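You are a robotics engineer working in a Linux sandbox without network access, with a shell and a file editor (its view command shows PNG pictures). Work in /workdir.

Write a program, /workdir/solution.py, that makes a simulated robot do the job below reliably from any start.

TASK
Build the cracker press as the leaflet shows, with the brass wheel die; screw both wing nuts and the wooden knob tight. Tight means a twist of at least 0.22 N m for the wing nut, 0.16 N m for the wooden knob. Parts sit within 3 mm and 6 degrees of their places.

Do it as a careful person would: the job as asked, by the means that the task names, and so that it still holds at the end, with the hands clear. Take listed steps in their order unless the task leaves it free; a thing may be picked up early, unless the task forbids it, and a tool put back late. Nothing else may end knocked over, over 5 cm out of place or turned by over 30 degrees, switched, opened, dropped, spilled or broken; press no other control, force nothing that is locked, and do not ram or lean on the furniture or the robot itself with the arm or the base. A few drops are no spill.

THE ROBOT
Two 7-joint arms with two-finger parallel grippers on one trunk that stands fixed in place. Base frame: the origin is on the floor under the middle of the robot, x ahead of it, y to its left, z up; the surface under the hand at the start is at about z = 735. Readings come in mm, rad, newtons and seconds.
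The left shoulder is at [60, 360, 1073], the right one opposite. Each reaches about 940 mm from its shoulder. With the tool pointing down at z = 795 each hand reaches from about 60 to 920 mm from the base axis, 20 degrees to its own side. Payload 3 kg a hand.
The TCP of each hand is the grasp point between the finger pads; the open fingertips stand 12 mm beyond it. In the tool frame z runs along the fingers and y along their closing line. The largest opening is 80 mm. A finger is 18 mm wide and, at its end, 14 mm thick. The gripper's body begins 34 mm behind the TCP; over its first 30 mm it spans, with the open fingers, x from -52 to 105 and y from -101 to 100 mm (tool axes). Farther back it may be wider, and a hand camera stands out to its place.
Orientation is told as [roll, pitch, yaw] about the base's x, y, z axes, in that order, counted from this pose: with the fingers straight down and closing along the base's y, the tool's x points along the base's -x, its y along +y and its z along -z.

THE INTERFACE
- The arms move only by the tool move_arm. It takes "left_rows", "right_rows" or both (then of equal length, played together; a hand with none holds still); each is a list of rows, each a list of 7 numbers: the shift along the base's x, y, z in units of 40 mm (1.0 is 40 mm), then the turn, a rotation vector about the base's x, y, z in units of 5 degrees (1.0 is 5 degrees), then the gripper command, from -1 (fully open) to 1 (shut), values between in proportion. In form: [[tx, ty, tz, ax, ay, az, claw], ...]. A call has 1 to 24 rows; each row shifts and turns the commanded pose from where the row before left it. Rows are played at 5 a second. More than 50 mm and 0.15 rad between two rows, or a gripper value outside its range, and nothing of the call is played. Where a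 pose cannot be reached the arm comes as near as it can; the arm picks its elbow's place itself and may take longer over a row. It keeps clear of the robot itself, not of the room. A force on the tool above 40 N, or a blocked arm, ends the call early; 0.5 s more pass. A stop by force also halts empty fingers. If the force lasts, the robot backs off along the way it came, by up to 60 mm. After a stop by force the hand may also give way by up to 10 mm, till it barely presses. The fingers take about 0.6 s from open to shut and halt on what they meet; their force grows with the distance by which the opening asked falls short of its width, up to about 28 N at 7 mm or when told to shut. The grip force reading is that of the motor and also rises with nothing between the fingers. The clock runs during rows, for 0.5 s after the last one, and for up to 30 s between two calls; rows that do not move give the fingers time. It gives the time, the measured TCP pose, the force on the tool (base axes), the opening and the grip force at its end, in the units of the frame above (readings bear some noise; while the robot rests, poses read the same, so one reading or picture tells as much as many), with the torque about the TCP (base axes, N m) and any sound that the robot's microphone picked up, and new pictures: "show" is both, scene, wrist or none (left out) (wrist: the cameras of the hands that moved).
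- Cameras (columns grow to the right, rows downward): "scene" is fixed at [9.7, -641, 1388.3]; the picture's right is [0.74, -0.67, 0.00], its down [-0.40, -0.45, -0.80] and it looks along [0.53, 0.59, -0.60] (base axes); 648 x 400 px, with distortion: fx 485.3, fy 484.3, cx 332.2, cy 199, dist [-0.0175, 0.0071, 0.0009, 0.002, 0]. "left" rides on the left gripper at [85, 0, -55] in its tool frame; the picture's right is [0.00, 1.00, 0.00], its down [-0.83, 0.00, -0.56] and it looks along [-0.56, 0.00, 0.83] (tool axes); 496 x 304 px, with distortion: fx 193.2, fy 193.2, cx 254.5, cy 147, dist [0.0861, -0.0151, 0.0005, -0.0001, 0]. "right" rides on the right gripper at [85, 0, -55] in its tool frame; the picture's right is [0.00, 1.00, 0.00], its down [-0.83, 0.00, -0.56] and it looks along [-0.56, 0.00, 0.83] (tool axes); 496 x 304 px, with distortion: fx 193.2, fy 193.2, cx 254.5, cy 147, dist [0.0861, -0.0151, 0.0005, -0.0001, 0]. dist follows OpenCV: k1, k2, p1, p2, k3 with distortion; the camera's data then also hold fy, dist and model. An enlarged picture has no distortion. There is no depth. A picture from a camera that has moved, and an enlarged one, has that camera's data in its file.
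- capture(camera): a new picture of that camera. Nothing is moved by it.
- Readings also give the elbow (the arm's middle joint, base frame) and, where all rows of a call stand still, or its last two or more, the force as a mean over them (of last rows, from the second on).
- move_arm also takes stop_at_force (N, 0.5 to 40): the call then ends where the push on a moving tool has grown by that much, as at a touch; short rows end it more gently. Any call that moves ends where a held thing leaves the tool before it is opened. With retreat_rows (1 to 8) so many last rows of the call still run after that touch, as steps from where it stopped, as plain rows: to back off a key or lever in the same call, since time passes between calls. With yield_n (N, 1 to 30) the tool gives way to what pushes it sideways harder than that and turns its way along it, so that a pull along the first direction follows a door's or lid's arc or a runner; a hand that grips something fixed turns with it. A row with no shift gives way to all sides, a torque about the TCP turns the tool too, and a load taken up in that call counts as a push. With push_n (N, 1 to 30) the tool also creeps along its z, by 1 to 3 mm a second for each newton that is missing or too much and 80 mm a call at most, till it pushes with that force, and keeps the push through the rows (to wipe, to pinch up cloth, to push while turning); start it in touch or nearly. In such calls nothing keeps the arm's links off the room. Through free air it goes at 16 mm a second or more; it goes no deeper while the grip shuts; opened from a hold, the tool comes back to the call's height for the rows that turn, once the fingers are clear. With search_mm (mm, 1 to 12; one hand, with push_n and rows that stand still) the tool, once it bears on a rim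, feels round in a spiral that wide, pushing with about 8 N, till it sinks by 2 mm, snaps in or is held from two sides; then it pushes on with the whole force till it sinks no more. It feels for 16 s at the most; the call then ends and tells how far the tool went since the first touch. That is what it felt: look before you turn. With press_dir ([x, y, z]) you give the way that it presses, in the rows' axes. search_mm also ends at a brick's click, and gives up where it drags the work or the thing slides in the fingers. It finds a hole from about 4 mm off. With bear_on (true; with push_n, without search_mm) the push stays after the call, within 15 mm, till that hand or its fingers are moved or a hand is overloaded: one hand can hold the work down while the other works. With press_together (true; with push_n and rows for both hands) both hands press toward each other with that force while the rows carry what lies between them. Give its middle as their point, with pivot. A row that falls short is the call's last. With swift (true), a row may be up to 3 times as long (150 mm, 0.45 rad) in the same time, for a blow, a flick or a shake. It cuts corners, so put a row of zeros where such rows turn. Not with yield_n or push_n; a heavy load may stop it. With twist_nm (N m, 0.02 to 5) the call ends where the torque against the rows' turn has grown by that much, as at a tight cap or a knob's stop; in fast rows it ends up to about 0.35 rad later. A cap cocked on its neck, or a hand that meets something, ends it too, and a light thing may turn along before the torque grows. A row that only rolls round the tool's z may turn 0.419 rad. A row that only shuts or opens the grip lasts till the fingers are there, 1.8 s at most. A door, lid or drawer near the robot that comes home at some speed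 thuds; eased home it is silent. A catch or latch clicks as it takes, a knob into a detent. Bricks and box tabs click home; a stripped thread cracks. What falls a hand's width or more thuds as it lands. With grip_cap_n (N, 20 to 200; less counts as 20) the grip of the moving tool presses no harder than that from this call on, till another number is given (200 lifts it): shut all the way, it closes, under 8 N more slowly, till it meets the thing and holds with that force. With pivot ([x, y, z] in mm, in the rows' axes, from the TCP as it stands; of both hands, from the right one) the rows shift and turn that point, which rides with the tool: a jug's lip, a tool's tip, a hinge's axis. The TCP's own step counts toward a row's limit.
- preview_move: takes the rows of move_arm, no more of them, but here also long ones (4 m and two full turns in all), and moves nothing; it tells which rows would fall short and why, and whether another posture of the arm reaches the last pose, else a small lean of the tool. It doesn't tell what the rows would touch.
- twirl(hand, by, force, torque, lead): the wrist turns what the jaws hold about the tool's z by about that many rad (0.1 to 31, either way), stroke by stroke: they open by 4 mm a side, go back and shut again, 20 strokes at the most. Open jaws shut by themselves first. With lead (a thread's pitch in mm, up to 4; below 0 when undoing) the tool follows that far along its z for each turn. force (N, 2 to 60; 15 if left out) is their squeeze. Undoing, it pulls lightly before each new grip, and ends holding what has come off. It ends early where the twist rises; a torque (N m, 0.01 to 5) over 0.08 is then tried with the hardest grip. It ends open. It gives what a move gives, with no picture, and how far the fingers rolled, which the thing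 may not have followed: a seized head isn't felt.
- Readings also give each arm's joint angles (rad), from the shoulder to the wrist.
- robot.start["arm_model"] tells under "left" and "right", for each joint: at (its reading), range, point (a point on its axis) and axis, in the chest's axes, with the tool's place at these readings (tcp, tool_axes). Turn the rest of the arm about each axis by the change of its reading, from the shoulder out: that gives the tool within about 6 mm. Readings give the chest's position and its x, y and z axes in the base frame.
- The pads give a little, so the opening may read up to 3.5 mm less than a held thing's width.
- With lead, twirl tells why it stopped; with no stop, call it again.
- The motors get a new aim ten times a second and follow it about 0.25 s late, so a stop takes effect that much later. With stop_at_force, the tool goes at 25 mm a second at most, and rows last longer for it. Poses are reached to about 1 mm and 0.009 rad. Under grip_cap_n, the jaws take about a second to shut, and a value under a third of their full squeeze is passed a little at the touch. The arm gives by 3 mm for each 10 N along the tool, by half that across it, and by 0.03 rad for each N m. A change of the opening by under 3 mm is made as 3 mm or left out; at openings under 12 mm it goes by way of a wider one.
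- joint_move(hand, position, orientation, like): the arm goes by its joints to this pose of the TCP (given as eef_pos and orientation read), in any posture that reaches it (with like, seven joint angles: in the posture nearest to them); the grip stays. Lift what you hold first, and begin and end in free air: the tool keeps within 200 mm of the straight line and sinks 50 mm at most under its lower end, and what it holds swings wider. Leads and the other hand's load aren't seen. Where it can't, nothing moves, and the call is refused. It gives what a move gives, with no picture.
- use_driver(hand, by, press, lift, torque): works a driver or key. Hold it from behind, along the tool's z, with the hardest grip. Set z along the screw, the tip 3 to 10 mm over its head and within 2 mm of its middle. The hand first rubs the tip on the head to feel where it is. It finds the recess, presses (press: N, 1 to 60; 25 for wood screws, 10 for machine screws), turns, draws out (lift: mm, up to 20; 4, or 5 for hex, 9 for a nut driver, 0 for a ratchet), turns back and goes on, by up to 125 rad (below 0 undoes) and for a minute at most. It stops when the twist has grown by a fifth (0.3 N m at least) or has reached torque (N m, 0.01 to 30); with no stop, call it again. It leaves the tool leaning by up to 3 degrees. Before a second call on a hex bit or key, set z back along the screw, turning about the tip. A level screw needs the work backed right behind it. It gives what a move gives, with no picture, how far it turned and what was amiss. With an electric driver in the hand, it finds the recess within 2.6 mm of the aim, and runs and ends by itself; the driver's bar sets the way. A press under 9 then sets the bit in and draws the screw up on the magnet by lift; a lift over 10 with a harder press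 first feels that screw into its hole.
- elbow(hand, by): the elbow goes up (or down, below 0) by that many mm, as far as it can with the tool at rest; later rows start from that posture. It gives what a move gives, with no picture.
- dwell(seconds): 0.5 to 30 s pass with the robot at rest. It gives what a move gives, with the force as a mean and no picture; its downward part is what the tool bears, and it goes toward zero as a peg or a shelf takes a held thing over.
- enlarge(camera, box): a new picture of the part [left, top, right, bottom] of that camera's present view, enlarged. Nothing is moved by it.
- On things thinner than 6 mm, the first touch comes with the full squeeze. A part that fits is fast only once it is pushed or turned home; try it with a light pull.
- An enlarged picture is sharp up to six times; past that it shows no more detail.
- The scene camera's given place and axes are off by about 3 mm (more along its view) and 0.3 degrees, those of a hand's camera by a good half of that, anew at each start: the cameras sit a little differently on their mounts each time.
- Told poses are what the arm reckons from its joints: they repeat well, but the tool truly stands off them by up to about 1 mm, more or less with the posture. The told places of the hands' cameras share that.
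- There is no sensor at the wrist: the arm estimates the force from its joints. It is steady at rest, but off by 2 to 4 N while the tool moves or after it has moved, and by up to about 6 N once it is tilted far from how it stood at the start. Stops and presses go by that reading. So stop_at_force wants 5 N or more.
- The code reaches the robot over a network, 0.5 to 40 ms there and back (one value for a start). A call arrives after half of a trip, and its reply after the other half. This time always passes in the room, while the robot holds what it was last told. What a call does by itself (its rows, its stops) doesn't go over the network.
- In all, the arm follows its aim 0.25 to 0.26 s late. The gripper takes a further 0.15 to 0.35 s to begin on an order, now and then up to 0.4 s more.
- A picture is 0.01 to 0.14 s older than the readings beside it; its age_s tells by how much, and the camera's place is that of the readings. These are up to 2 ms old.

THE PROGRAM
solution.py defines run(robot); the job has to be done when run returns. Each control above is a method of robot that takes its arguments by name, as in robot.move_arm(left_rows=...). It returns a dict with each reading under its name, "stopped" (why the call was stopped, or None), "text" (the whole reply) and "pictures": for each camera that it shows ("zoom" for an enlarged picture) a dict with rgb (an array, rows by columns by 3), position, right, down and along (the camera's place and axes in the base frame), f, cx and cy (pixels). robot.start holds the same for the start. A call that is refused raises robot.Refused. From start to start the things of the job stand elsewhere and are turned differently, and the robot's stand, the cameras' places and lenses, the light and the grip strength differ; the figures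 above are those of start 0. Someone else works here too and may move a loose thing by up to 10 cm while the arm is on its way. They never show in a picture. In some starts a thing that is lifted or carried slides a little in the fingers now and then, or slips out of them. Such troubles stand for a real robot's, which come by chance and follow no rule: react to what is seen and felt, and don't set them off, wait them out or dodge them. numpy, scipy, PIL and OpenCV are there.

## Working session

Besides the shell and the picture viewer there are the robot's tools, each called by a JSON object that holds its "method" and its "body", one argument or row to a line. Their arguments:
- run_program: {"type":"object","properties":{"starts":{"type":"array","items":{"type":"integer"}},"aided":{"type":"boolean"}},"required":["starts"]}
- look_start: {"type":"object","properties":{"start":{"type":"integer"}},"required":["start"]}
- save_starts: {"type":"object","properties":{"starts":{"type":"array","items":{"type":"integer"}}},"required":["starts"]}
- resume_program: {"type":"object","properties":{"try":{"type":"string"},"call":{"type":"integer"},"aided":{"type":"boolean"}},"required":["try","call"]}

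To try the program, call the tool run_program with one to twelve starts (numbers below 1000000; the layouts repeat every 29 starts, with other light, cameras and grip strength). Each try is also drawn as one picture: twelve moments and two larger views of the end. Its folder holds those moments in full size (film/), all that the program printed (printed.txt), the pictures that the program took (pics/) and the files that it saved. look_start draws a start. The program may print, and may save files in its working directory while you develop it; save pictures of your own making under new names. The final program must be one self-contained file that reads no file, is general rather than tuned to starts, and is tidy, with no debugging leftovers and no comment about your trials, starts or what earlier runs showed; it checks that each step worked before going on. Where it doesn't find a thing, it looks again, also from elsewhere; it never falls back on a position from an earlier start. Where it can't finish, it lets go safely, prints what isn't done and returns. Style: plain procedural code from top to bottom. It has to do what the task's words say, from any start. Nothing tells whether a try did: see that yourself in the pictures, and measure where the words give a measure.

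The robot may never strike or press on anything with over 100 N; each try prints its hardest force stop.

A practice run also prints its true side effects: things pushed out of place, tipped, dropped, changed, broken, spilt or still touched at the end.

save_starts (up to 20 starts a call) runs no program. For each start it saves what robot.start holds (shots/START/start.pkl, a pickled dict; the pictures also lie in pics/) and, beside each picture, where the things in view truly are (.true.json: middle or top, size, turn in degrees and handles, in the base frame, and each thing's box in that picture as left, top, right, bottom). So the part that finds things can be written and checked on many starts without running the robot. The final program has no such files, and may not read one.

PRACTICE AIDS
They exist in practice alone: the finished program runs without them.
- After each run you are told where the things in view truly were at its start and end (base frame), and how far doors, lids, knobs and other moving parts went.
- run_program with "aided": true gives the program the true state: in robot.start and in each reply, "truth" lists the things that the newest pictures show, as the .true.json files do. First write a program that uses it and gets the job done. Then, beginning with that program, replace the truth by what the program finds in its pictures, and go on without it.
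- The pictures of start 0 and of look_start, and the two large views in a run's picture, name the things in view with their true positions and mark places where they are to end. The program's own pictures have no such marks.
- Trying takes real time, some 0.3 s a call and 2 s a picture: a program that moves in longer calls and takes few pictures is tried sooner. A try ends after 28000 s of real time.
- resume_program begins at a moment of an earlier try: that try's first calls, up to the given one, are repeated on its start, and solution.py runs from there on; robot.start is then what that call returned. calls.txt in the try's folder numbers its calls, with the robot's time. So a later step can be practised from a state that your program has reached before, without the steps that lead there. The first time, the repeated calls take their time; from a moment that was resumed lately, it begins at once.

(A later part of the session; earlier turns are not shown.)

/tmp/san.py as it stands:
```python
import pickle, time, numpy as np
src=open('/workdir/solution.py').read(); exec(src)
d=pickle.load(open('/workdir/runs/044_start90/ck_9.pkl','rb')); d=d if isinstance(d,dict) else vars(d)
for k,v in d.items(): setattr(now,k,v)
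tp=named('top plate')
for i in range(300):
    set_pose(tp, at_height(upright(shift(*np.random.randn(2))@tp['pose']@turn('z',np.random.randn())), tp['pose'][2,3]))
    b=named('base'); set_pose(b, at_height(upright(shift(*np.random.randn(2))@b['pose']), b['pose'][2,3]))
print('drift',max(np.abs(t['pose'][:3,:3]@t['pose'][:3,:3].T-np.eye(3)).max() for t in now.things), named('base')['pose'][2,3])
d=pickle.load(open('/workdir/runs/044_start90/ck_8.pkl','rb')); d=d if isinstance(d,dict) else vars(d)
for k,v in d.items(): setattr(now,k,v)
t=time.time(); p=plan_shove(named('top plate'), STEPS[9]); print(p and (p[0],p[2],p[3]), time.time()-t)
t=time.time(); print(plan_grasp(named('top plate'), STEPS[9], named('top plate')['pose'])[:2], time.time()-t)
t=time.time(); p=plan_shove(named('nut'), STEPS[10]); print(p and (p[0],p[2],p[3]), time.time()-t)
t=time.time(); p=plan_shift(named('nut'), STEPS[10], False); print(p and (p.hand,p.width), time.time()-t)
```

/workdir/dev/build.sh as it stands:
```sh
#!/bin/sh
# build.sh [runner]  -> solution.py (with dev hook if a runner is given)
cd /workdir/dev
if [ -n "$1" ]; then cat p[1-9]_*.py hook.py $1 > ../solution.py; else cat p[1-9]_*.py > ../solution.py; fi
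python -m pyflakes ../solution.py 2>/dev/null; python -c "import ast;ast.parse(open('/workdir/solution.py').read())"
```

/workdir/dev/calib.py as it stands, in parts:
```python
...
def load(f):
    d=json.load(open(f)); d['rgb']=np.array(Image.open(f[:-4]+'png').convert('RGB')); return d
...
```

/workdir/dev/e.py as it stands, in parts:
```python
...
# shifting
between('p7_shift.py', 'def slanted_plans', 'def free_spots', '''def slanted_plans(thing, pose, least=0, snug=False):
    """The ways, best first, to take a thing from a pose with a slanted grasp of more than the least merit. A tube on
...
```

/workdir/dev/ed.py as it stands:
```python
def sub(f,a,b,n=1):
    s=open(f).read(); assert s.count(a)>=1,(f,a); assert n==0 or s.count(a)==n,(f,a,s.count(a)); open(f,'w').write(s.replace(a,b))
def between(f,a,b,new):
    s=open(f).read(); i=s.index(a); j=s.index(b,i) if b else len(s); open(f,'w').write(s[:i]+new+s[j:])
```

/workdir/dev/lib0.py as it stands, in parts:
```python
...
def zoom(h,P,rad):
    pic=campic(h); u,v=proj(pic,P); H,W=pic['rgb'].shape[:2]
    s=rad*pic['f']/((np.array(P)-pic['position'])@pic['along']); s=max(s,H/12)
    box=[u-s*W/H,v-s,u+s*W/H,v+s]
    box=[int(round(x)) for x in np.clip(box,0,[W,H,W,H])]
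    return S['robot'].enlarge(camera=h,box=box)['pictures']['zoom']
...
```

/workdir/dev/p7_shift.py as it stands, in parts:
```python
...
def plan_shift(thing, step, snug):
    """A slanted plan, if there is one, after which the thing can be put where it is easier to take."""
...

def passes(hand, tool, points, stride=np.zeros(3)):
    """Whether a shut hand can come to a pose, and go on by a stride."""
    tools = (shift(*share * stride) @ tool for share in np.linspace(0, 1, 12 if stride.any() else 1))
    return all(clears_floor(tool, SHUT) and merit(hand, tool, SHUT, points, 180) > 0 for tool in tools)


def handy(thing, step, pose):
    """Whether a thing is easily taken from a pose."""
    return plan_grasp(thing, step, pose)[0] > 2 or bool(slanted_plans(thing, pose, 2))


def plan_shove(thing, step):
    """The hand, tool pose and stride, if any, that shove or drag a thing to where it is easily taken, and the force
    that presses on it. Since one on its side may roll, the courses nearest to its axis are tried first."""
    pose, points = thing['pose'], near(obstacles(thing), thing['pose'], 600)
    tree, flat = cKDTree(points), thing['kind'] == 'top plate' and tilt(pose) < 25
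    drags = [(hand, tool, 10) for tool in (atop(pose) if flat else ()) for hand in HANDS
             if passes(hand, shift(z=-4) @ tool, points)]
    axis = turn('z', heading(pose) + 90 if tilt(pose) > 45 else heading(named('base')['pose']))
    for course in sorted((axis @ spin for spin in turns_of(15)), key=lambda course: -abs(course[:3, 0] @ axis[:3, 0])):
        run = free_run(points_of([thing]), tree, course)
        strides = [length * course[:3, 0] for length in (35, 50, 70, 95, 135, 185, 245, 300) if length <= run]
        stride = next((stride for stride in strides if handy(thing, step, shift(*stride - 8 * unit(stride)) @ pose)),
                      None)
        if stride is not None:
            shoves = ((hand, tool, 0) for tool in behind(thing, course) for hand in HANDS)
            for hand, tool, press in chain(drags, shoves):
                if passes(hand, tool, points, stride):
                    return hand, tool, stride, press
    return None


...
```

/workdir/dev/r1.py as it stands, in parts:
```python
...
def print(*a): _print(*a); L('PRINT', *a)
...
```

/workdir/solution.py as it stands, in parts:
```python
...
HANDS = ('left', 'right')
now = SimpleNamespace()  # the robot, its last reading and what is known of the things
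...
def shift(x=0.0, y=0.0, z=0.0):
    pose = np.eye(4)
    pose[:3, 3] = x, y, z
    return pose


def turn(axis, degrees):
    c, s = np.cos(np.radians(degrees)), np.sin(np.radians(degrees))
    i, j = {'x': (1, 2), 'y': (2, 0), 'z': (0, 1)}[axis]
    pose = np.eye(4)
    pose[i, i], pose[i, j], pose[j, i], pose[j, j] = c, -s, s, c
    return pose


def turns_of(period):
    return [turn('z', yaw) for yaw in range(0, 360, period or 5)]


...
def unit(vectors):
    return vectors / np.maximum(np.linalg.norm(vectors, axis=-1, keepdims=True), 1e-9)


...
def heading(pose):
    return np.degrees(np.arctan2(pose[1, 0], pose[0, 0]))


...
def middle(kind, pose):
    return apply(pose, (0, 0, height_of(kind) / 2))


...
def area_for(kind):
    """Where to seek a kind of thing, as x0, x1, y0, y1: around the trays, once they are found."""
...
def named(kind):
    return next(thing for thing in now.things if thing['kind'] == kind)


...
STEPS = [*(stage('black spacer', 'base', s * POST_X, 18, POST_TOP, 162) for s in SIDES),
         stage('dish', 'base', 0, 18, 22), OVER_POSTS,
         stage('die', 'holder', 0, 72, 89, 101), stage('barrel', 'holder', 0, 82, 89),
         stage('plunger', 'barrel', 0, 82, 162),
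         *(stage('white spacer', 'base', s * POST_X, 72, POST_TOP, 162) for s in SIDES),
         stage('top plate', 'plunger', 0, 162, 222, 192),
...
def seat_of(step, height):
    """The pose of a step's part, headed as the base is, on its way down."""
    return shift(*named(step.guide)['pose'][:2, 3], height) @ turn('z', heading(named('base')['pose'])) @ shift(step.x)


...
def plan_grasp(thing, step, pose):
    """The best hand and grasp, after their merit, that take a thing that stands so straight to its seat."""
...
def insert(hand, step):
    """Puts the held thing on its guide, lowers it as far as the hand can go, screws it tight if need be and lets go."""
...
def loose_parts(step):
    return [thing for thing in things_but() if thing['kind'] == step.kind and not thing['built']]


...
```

View /workdir/runs/046_start104/film.png

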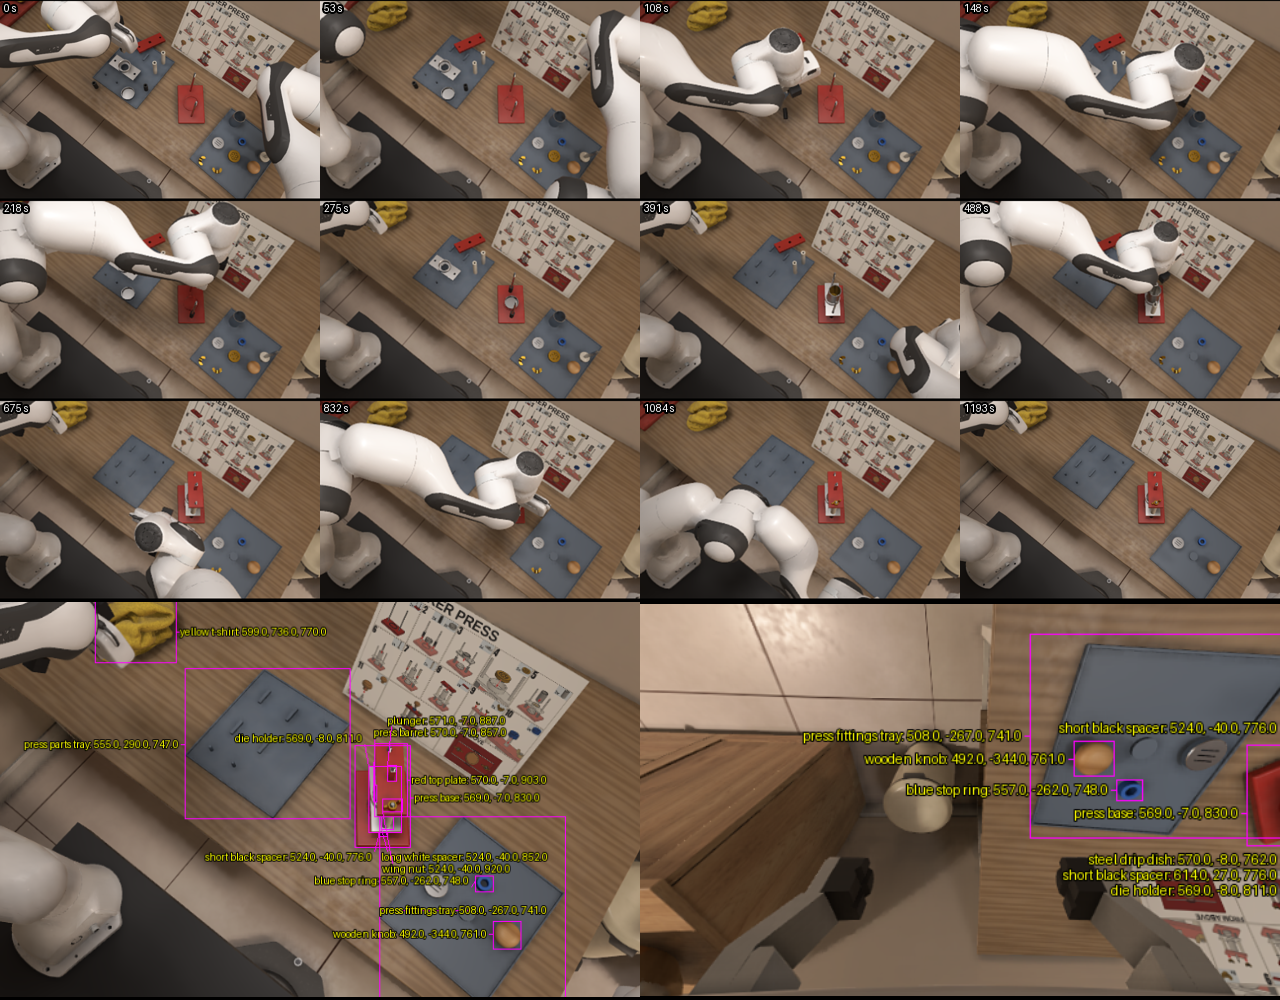

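View /workdir/runs/046_start120/film.png

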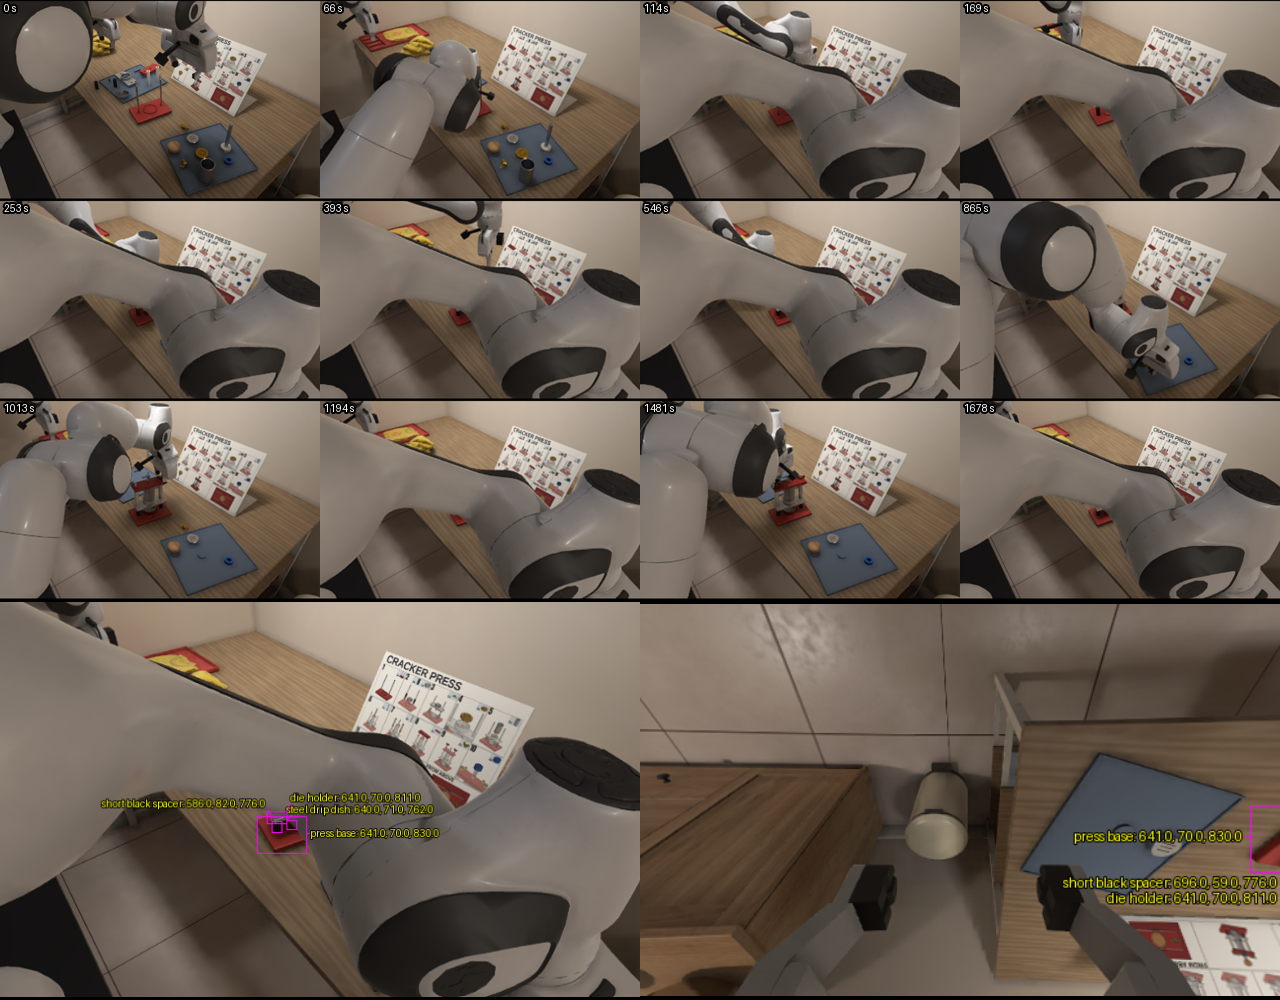

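```bash
cd /workdir/runs && python3 - <<'EOF'
from PIL import Image, ImageDraw
import json,glob
def mont(files,out,cols=4,w=372):
    h=int(w*304/496); rows=(len(files)+cols-1)//cols
    M=Image.new('RGB',(cols*w,rows*h))
    for k,f in enumerate(files):
        im=Image.open(f).convert('RGB').resize((w,h)); d=json.load(open(f[:-3]+'json'))
        ImageDraw.Draw(im).text((3,3),f.split('/')[-1]+' '+str([round(v) for v in d['position']]),fill=(255,255,0))
        M.paste(im,(k%cols*w,k//cols*h))
    M.save(out)
f=sorted(glob.glob('046_start104/pics/*.png'))[-18:-2]
mont(f,'/tmp/m104.png')
f=sorted(glob.glob('046_start120/pics/*.png'))
mont(f[-24:][::2],'/tmp/m120.png')
EOF
```

```text
(no output)
```

View /tmp/m104.png

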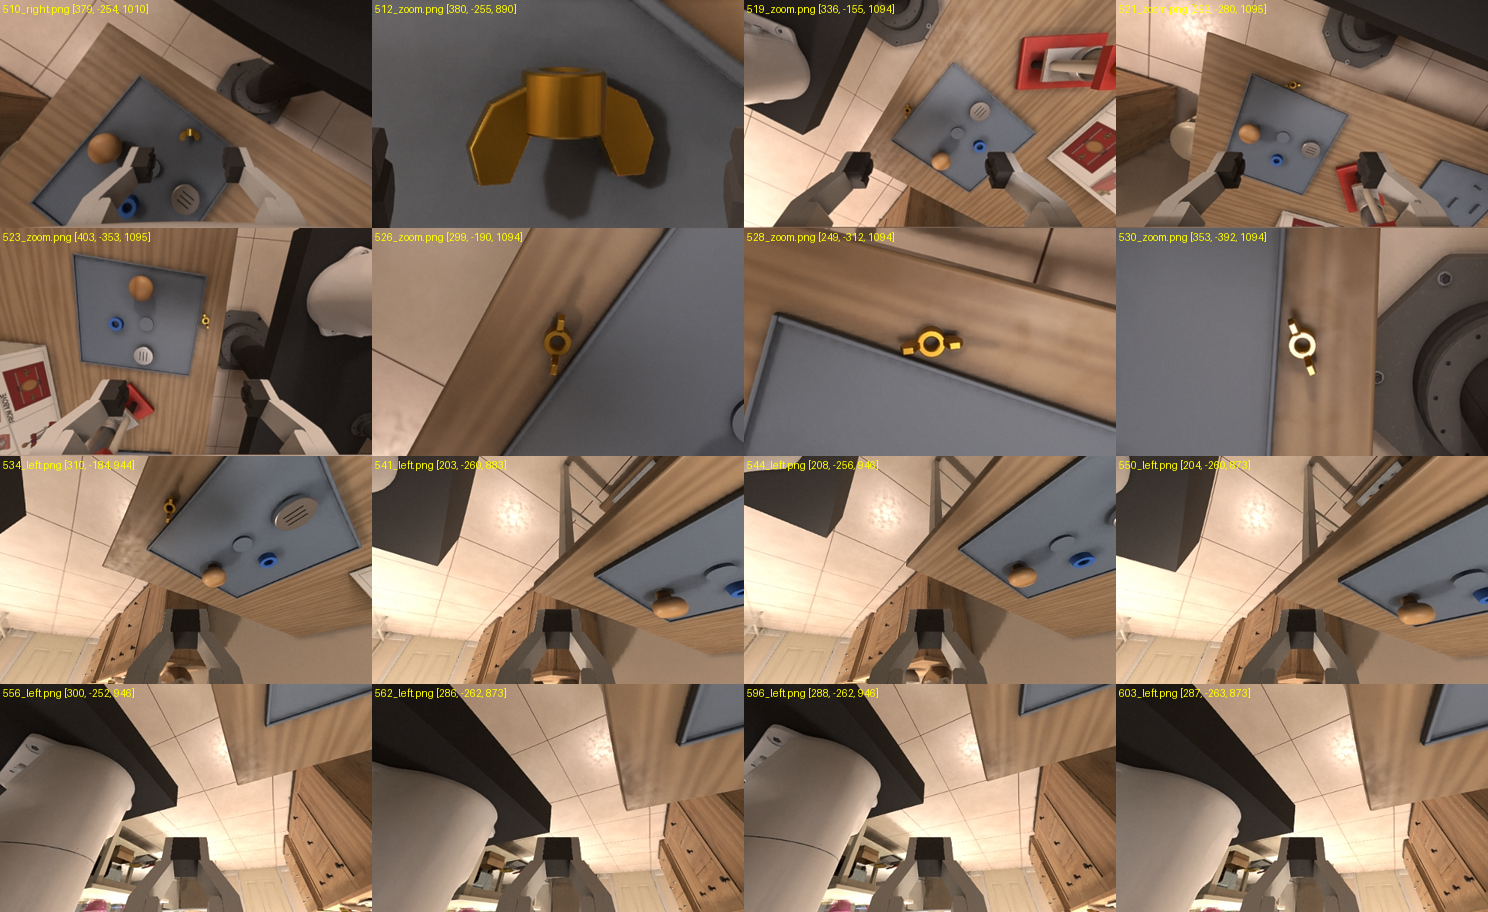

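View /tmp/m120.png

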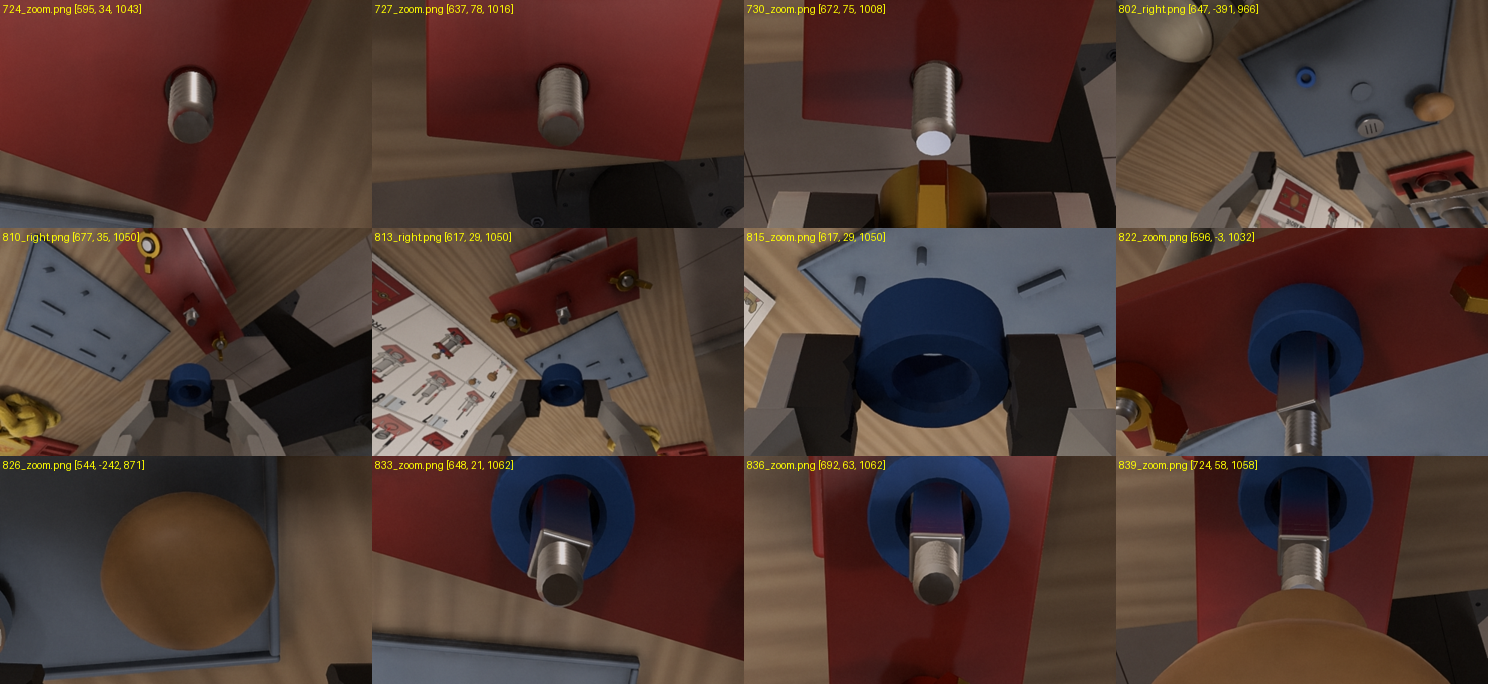

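```bash
cd /workdir/dev && cat > /tmp/e4.py <<'EOF'
import sys; sys.path.insert(0,'/workdir/dev')
from ed import *
sub('p7_shift.py', '''def passes(hand, tool, points''', '''def stays_on(thing, stride):
    """Whether a stride keeps a thing well inside the area around the trays, beyond which the table may end, or else
    takes it hardly any closer to that area's edge."""
    (x0, x1, y0, y1), place = area_for(thing['kind']), middle(thing['kind'], thing['pose'])
    before, after = (min(x - x0, x1 - x, y - y0, y1 - y) for x, y, _ in (place, place + stride))
    return after > min(before - 12, 50)


def passes(hand, tool, points''')
sub('p7_shift.py', """        stride = next((stride for stride in strides if handy(thing, step, shift(*stride - 8 * unit(stride)) @ pose)),
                      None)
""", """        stride = next((stride for stride in strides if stays_on(thing, stride)
                       and handy(thing, step, shift(*stride - 8 * unit(stride)) @ pose)), None)
""")
EOF
python3 /tmp/e4.py && ./build.sh && awk 'length>120{print FILENAME": "FNR": "length}' ../solution.py; python3 /tmp/lint.py | head -2
cat > /tmp/t104.py <<'EOF'
import sys, pickle, time, numpy as np
exec(open(sys.argv[1]).read())
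np.set_printoptions(precision=1, suppress=True)
now.things=pickle.load(open('/tmp/things_045_start104.pkl','rb')); now.held={}; now.unreached={h:[] for h in HANDS}
for step in STEPS[:11]:
    t=loose_parts(step)[0]; t.update(pose=seat_of(step,step.seat),built=True)
nut=loose_parts(STEPS[11])[0]
for x,h in ((361,72),(359,105),(357,75)):
    nut['pose']=shift(x,-283,735)@turn('z',h); t=time.time()
    p=plan_shove(nut,STEPS[11]); q=plan_shift(nut,STEPS[11],True) if not p else None
    print(x,h,'grasp',plan_grasp(nut,STEPS[11],nut['pose'])[:2],'shove',p and (p[0],p[2]),'snug',q and q.hand,'%.1f s'%(time.time()-t),flush=True)
EOF
(python3 /tmp/t104.py bak/final_046.py | sed 's/^/old /') & python3 /tmp/t104.py ../solution.py | sed 's/^/new /'; wait; python3 /tmp/san.py; diff bak/final_046.py ../solution.py
```

```text
unused []
dups []
new 361 72 grasp (0, None) shove None snug None 0.5 s
new 359 105 grasp (0, None) shove None snug None 0.6 s
new 357 75 grasp (0, None) shove None snug None 0.5 s
old 361 72 grasp (0, None) shove ('right', array([-148.6, -110.1,    0. ])) snug None 9.3 s
old 359 105 grasp (0, None) shove ('right', array([-148.6, -110.1,    0. ])) snug None 7.9 s
old 357 75 grasp (0, None) shove ('left', array([-148.6, -110.1,    0. ])) snug None 5.4 s
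drift 5.229594535194337e-12 735.1222089456311
('left', array([34.95146702,  1.84253978,  0.        ]), 10) 1.703003168106079
(np.float64(13.332156457491779), 'left') 0.010356426239013672
('right', array([34.23396779, -7.28254418,  0.        ]), 0) 1.217137098312378
('right', 37) 3.11545991897583
1599a1600,1607
> def stays_on(thing, stride):
>     """Whether a stride keeps a thing well inside the area around the trays, beyond which the table may end, or else
>     takes it hardly any closer to that area's edge."""
>     (x0, x1, y0, y1), place = area_for(thing['kind']), middle(thing['kind'], thing['pose'])
>     before, after = (min(x - x0, x1 - x, y - y0, y1 - y) for x, y, _ in (place, place + stride))
>     return after > min(before - 12, 50)
> 
> 
1622,1623c1630,1631
<         stride = next((stride for stride in strides if handy(thing, step, shift(*stride - 8 * unit(stride)) @ pose)),
<                       None)
---
>         stride = next((stride for stride in strides if stays_on(thing, stride)
>                        and handy(thing, step, shift(*stride - 8 * unit(stride)) @ pose)), None)
```

```bash
cd /workdir/dev && cat > /tmp/e5.py <<'EOF'
import sys; sys.path.insert(0,'/workdir/dev')
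from ed import *
sub('p7_shift.py', """    for course in sorted((axis @ spin for spin in turns_of(15)), key=lambda course: -abs(course[:3, 0] @ axis[:3, 0])):
""", """    courses = sorted((axis @ spin for spin in turns_of(15)), key=lambda course: -abs(course[:3, 0] @ axis[:3, 0]))
    courses += [turn('z', heading(named(f'{hand} tray')['pose'])) @ spin for hand in HANDS for spin in turns_of(90)]
    for course in courses:
""")
sub('p7_shift.py', '''the courses nearest to its axis are tried first."""''', '''the courses nearest to its axis are tried first; those along
    the trays' rims come last."""''')
EOF
python3 /tmp/e5.py && ./build.sh && awk 'length>120{print FILENAME": "FNR": "length}' ../solution.py; python3 /tmp/lint.py | head -2; python3 /tmp/t104.py ../solution.py | sed 's/^/new /' & python3 /tmp/san.py; wait; sed -n '/^def plan_shove/,/^def push/p' ../solution.py
```

```text
unused []
dups []
new 361 72 grasp (0, None) shove ('right', array([ -0.8, 185. ,   0. ])) snug None 2.1 s
new 359 105 grasp (0, None) shove ('right', array([ -0.8, 185. ,   0. ])) snug None 2.2 s
new 357 75 grasp (0, None) shove ('right', array([ -0.8, 185. ,   0. ])) snug None 2.1 s
drift 5.261346913698617e-12 735.1222089456311
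('left', array([34.95146702,  1.84253978,  0.        ]), 10) 1.7832348346710205
(np.float64(13.332156457491779), 'left') 0.012884855270385742
('right', array([34.23396779, -7.28254418,  0.        ]), 0) 1.5712378025054932
('right', 37) 3.941260814666748
def plan_shove(thing, step):
    """The hand, tool pose and stride, if any, that shove or drag a thing to where it is easily taken, and the force
    that presses on it. Since one on its side may roll, the courses nearest to its axis are tried first; those along
    the trays' rims come last."""
    pose, points = thing['pose'], near(obstacles(thing), thing['pose'], 600)
    tree, flat = cKDTree(points), thing['kind'] == 'top plate' and tilt(pose) < 25
    drags = [(hand, tool, 10) for tool in (atop(pose) if flat else ()) for hand in HANDS
             if passes(hand, shift(z=-4) @ tool, points)]
    axis = turn('z', heading(pose) + 90 if tilt(pose) > 45 else heading(named('base')['pose']))
    courses = sorted((axis @ spin for spin in turns_of(15)), key=lambda course: -abs(course[:3, 0] @ axis[:3, 0]))
    courses += [turn('z', heading(named(f'{hand} tray')['pose'])) @ spin for hand in HANDS for spin in turns_of(90)]
    for course in courses:
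        run = free_run(points_of([thing]), tree, course)
        strides = [length * course[:3, 0] for length in (35, 50, 70, 95, 135, 185, 245, 300) if length <= run]
        stride = next((stride for stride in strides if stays_on(thing, stride)
                       and handy(thing, step, shift(*stride - 8 * unit(stride)) @ pose)), None)
        if stride is not None:
            shoves = ((hand, tool, 0) for tool in behind(thing, course) for hand in HANDS)
            for hand, tool, press in chain(drags, shoves):
                if passes(hand, tool, points, stride):
                    return hand, tool, stride, press
    return None


def push(thing, hand, tool, stride, press):
```

{"method": "run_program", "body": {
  "starts": [123,124,125]
}}

```text
start 123: the program ran to its end; ended at 1185 s after 679 calls; force stops 1, the hardest at 40 N; side effects: none; picture: runs/047_start123/film.png
truly, at the start (base frame, mm): press base middle [678.0, -113.0, 830.0], turned 59.0 degrees; steel drip dish middle [570.0, 115.0, 750.0], turned -90.0 degrees; short black spacer middle [501.0, 187.0, 758.0], turned 34.0 degrees; long white spacer middle [700.0, 105.0, 786.0], turned -90.0 degrees; short black spacer middle [637.0, 134.0, 764.0], turned 65.0 degrees; long white spacer middle [760.0, 105.0, 786.0], turned -90.0 degrees; die holder middle [654.0, 233.0, 759.0], turned -47.0 degrees; red top plate middle [842.0, 193.0, 747.0], turned -13.0 degrees; brass wheel die middle [586.0, -386.0, 752.0], turned -102.0 degrees; press barrel middle [651.0, -474.0, 781.0], turned -156.0 degrees; plunger middle [728.0, -340.0, 811.0], turned 126.0 degrees; blue stop ring middle [523.0, -451.0, 748.0], turned -176.0 degrees; wing nut middle [500.0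, -308.0, 749.0], turned -85.0 degrees; wing nut middle [514.0, -391.0, 749.0], turned -79.0 degrees; wooden knob middle [579.0, -465.0, 761.0], turned -102.0 degrees; press parts tray middle [655.0, 190.0, 747.0], turned -90.0 degrees
truly, at the end (base frame, mm): press base middle [677.0, -114.0, 830.0], turned 57.0 degrees; steel drip dish middle [677.0, -115.0, 762.0], turned -58.0 degrees; short black spacer middle [647.0, -162.0, 776.0], turned 2.0 degrees; long white spacer middle [646.0, -161.0, 852.0], turned -140.0 degrees; die holder middle [677.0, -115.0, 811.0], turned -122.0 degrees; red top plate middle [677.0, -115.0, 903.0], turned 57.0 degrees; press barrel middle [677.0, -115.0, 857.0], turned -105.0 degrees; plunger middle [677.0, -114.0, 887.0], turned 150.0 degrees; blue stop ring middle [676.0, -115.0, 916.0], turned -135.0 degrees; wing nut middle [707.0, -67.0, 920.0], turned -57.0 degrees; wing nut middle [646.0, -161.0, 920.0], turned 121.0 degrees; wooden knob middle [677.0, -114.0, 965.0], turned 22.0 degrees; press fittings tray middle [606.0, -391.0, 741.0], turned -102.0 degrees; steel ribbon die middle [603.0, -310.0, 752.0], turned -102.0 degrees; yellow t-shirt middle [699.0, 636.0, 770.0], its own corners (two of the hem, then the upper outer ends) [[723.0, 576.0, 736.0], [676.0, 627.0, 736.0], [710.0, 742.0, 736.0], [738.0, 661.0, 736.0]], the middle of its top edge [720.0, 652.0, 812.0], 17% lying open
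nut: the nut slipped out of the fingers
The press is built.

start 124: the program ran to its end; ended at 984 s after 595 calls; force stops 0; side effects: none; picture: runs/047_start124/film.png
truly, at the start (base frame, mm): press base middle [677.0, 8.0, 830.0], turned -103.0 degrees; steel drip dish middle [626.0, 199.0, 750.0], turned -91.0 degrees; short black spacer middle [730.0, 424.0, 758.0], turned 5.0 degrees; long white spacer middle [755.0, 187.0, 786.0], turned -91.0 degrees; short black spacer middle [685.0, 202.0, 764.0], turned 19.0 degrees; long white spacer middle [815.0, 186.0, 786.0], turned -91.0 degrees; die holder middle [692.0, 308.0, 761.0], turned -91.0 degrees; red top plate middle [800.0, 281.0, 755.0], turned -55.0 degrees; brass wheel die middle [667.0, -252.0, 752.0], turned -84.0 degrees; press barrel middle [758.0, -167.0, 781.0], turned -84.0 degrees; plunger middle [738.0, -278.0, 811.0], turned -95.0 degrees; blue stop ring middle [627.0, -329.0, 748.0], turned 99.0 degrees; wing nut middle [557.0, -202.0, 749.0], turned 121.0 degrees; wing nut middle [565.0, -294.0, 749.0], turned -109.0 degrees; wooden knob middle [725.0, -352.0, 761.0], turned -24.0 degrees; press parts tray middle [712.0, 272.0, 747.0], turned -91.0 degrees
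truly, at the end (base frame, mm): press base middle [678.0, 8.0, 830.0], turned -103.0 degrees; steel drip dish middle [677.0, 10.0, 762.0], turned -100.0 degrees; short black spacer middle [665.0, -47.0, 776.0], turned -34.0 degrees; long white spacer middle [664.0, -46.0, 852.0], turned -109.0 degrees; die holder middle [677.0, 7.0, 811.0], turned -103.0 degrees; red top plate middle [677.0, 8.0, 903.0], turned -103.0 degrees; press barrel middle [677.0, 8.0, 857.0], turned -98.0 degrees; plunger middle [677.0, 8.0, 887.0], turned -104.0 degrees; blue stop ring middle [677.0, 8.0, 916.0], turned 126.0 degrees; wing nut middle [665.0, -46.0, 920.0], turned 127.0 degrees; wing nut middle [691.0, 63.0, 920.0], turned 131.0 degrees; wooden knob middle [677.0, 8.0, 965.0], turned 97.0 degrees
The press is built.

start 125: the program ran to its end; ended at 940 s after 571 calls; force stops 0; side effects: none; picture: runs/047_start125/film.png
truly, at the start (base frame, mm): press base middle [476.0, 73.0, 830.0], turned -65.0 degrees; steel drip dish middle [457.0, 268.0, 750.0], turned -58.0 degrees; short black spacer middle [427.0, 389.0, 764.0], turned 158.0 degrees; long white spacer middle [602.0, 239.0, 786.0], turned -88.0 degrees; short black spacer middle [553.0, 254.0, 764.0], turned -37.0 degrees; long white spacer middle [662.0, 241.0, 786.0], turned -88.0 degrees; die holder middle [570.0, 367.0, 761.0], turned 126.0 degrees; red top plate middle [725.0, 366.0, 747.0], turned -109.0 degrees; brass wheel die middle [514.0, -228.0, 752.0], turned -87.0 degrees; press barrel middle [610.0, -148.0, 781.0], turned -87.0 degrees; plunger middle [603.0, -263.0, 811.0], turned -171.0 degrees; blue stop ring middle [428.0, -338.0, 748.0], turned 96.0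 degrees; wing nut middle [432.0, -154.0, 751.0], turned -87.0 degrees; wing nut middle [436.0, -227.0, 751.0], turned -87.0 degrees; wooden knob middle [526.0, -335.0, 761.0], turned 86.0 degrees; steel ribbon die middle [510.0, -150.0, 752.0], turned -87.0 degrees
truly, at the end (base frame, mm): press base middle [477.0, 73.0, 830.0], turned -65.0 degrees; steel drip dish middle [477.0, 74.0, 762.0], turned -107.0 degrees; short black spacer middle [501.0, 23.0, 776.0], turned 112.0 degrees; long white spacer middle [501.0, 22.0, 852.0], turned -118.0 degrees; short black spacer middle [453.0, 124.0, 776.0], turned 58.0 degrees; long white spacer middle [453.0, 124.0, 852.0], turned -128.0 degrees; die holder middle [477.0, 73.0, 811.0], turned 114.0 degrees; red top plate middle [477.0, 72.0, 904.0], turned -65.0 degrees; press barrel middle [477.0, 72.0, 857.0], turned -67.0 degrees; plunger middle [477.0, 72.0, 887.0], turned -154.0 degrees; blue stop ring middle [477.0, 71.0, 917.0], turned 135.0 degrees; wing nut middle [501.0, 22.0, 920.0], turned 108.0 degrees; wing nut middle [453.0, 124.0, 920.0], turned 119.0 degrees; wooden knob middle [477.0, 72.0, 966.0], turned -144.0 degrees; press parts tray middle [554.0, 322.0, 747.0], turned -88.0 degrees; yellow t-shirt middle [599.0, 786.0, 770.0], its own corners (two of the hem, then the upper outer ends) [[624.0, 726.0, 736.0], [576.0, 777.0, 736.0], [610.0, 892.0, 736.0], [638.0, 810.0, 736.0]], the middle of its top edge [621.0, 802.0, 812.0], 17% lying open
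dish: the dish slipped out of the fingers
knob: the knob slipped out of the fingers
The press is built.
```

```bash
cd /workdir/runs && timeout 60 python3 - <<'EOF'
from PIL import Image, ImageDraw
import json,glob,numpy as np
base={'046_start116':(538,-72),'046_start117':(517,-72),'046_start118':(655,-37),'046_start119':(663,-18),'046_start120':(641,70),'046_start121':(587,99),'046_start122':(593,-41),'047_start123':(677,-114),'047_start124':(678,8),'047_start125':(477,73)}
M=Image.new('RGB',(4*372,3*228))
for k,(run,xy) in enumerate(base.items()):
    best=(0,None)
    for f in sorted(glob.glob(run+'/pics/*zoom.png')):
        d=json.load(open(f[:-3]+'json')); p=d['position']
        if np.hypot(p[0]-xy[0],p[1]-xy[1])<100 and 925<p[2]<960:
            a=np.array(Image.open(f).convert('RGB'))[::4,::4].astype(float)+8
            s=((a[...,1]/a[...,2]>1.9)&(a[...,0]/a[...,1]<1.7)).mean()
            if s>best[0]: best=(s,f)
    if best[1]:
        im=Image.open(best[1]).convert('RGB').resize((372,228)); ImageDraw.Draw(im).text((3,3),best[1],fill=(255,255,0)); M.paste(im,(k%4*372,k//4*228))
M.save('/tmp/dies.png')
EOF
cmp /workdir/solution.py /workdir/runs/047_start125/solution.py && echo same; grep -c "open(" /workdir/solution.py; cat 046_start11[6-9]/printed.txt 046_start12[0-2]/printed.txt 047_start12*/printed.txt | sort | uniq -c
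```

```text
same
0
     10 The press is built.
      1 barrel: the barrel does not go on
      3 dish: the dish slipped out of the fingers
      1 knob: the knob slipped out of the fingers
      1 nut: the nut is not between the fingers
     11 nut: the nut slipped out of the fingers
      2 top plate: the top plate slipped out of the fingers
      1 white spacer: the white spacer slipped out of the fingers
```

View /tmp/dies.png

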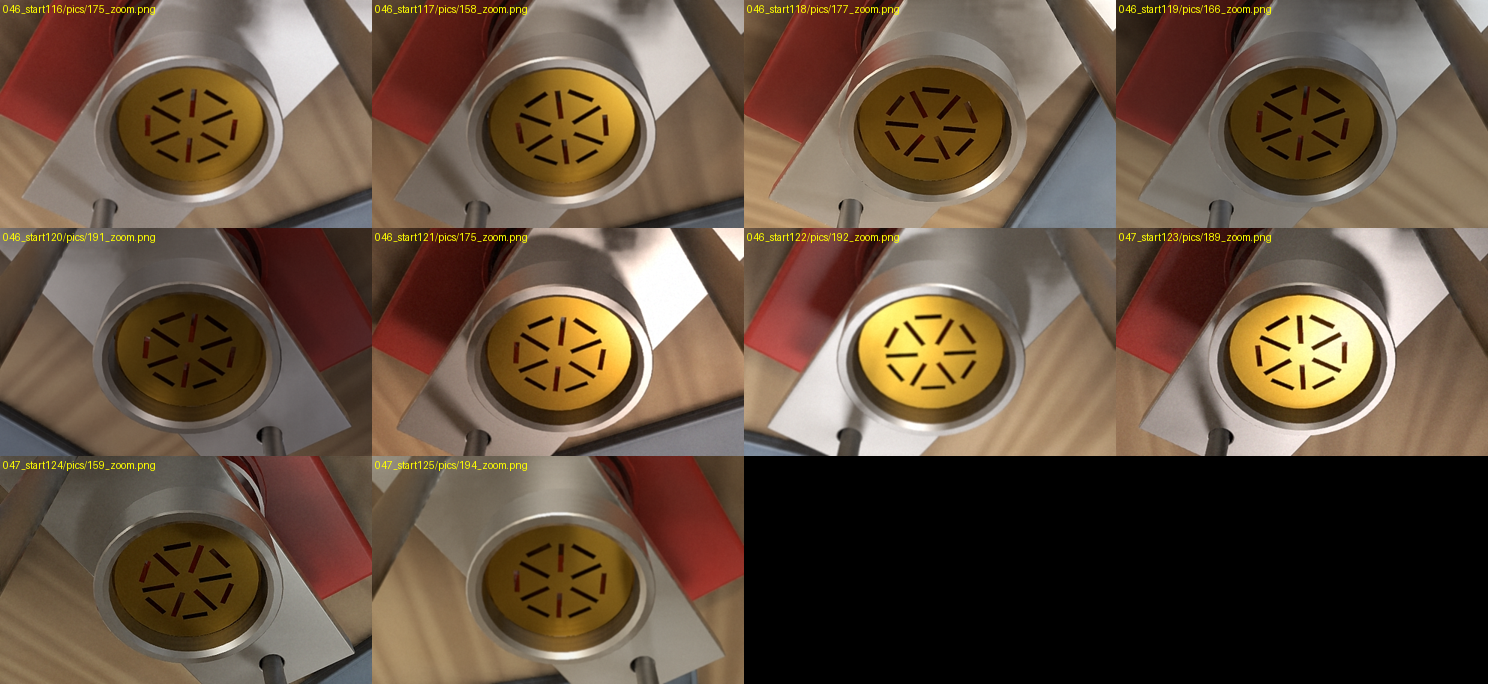

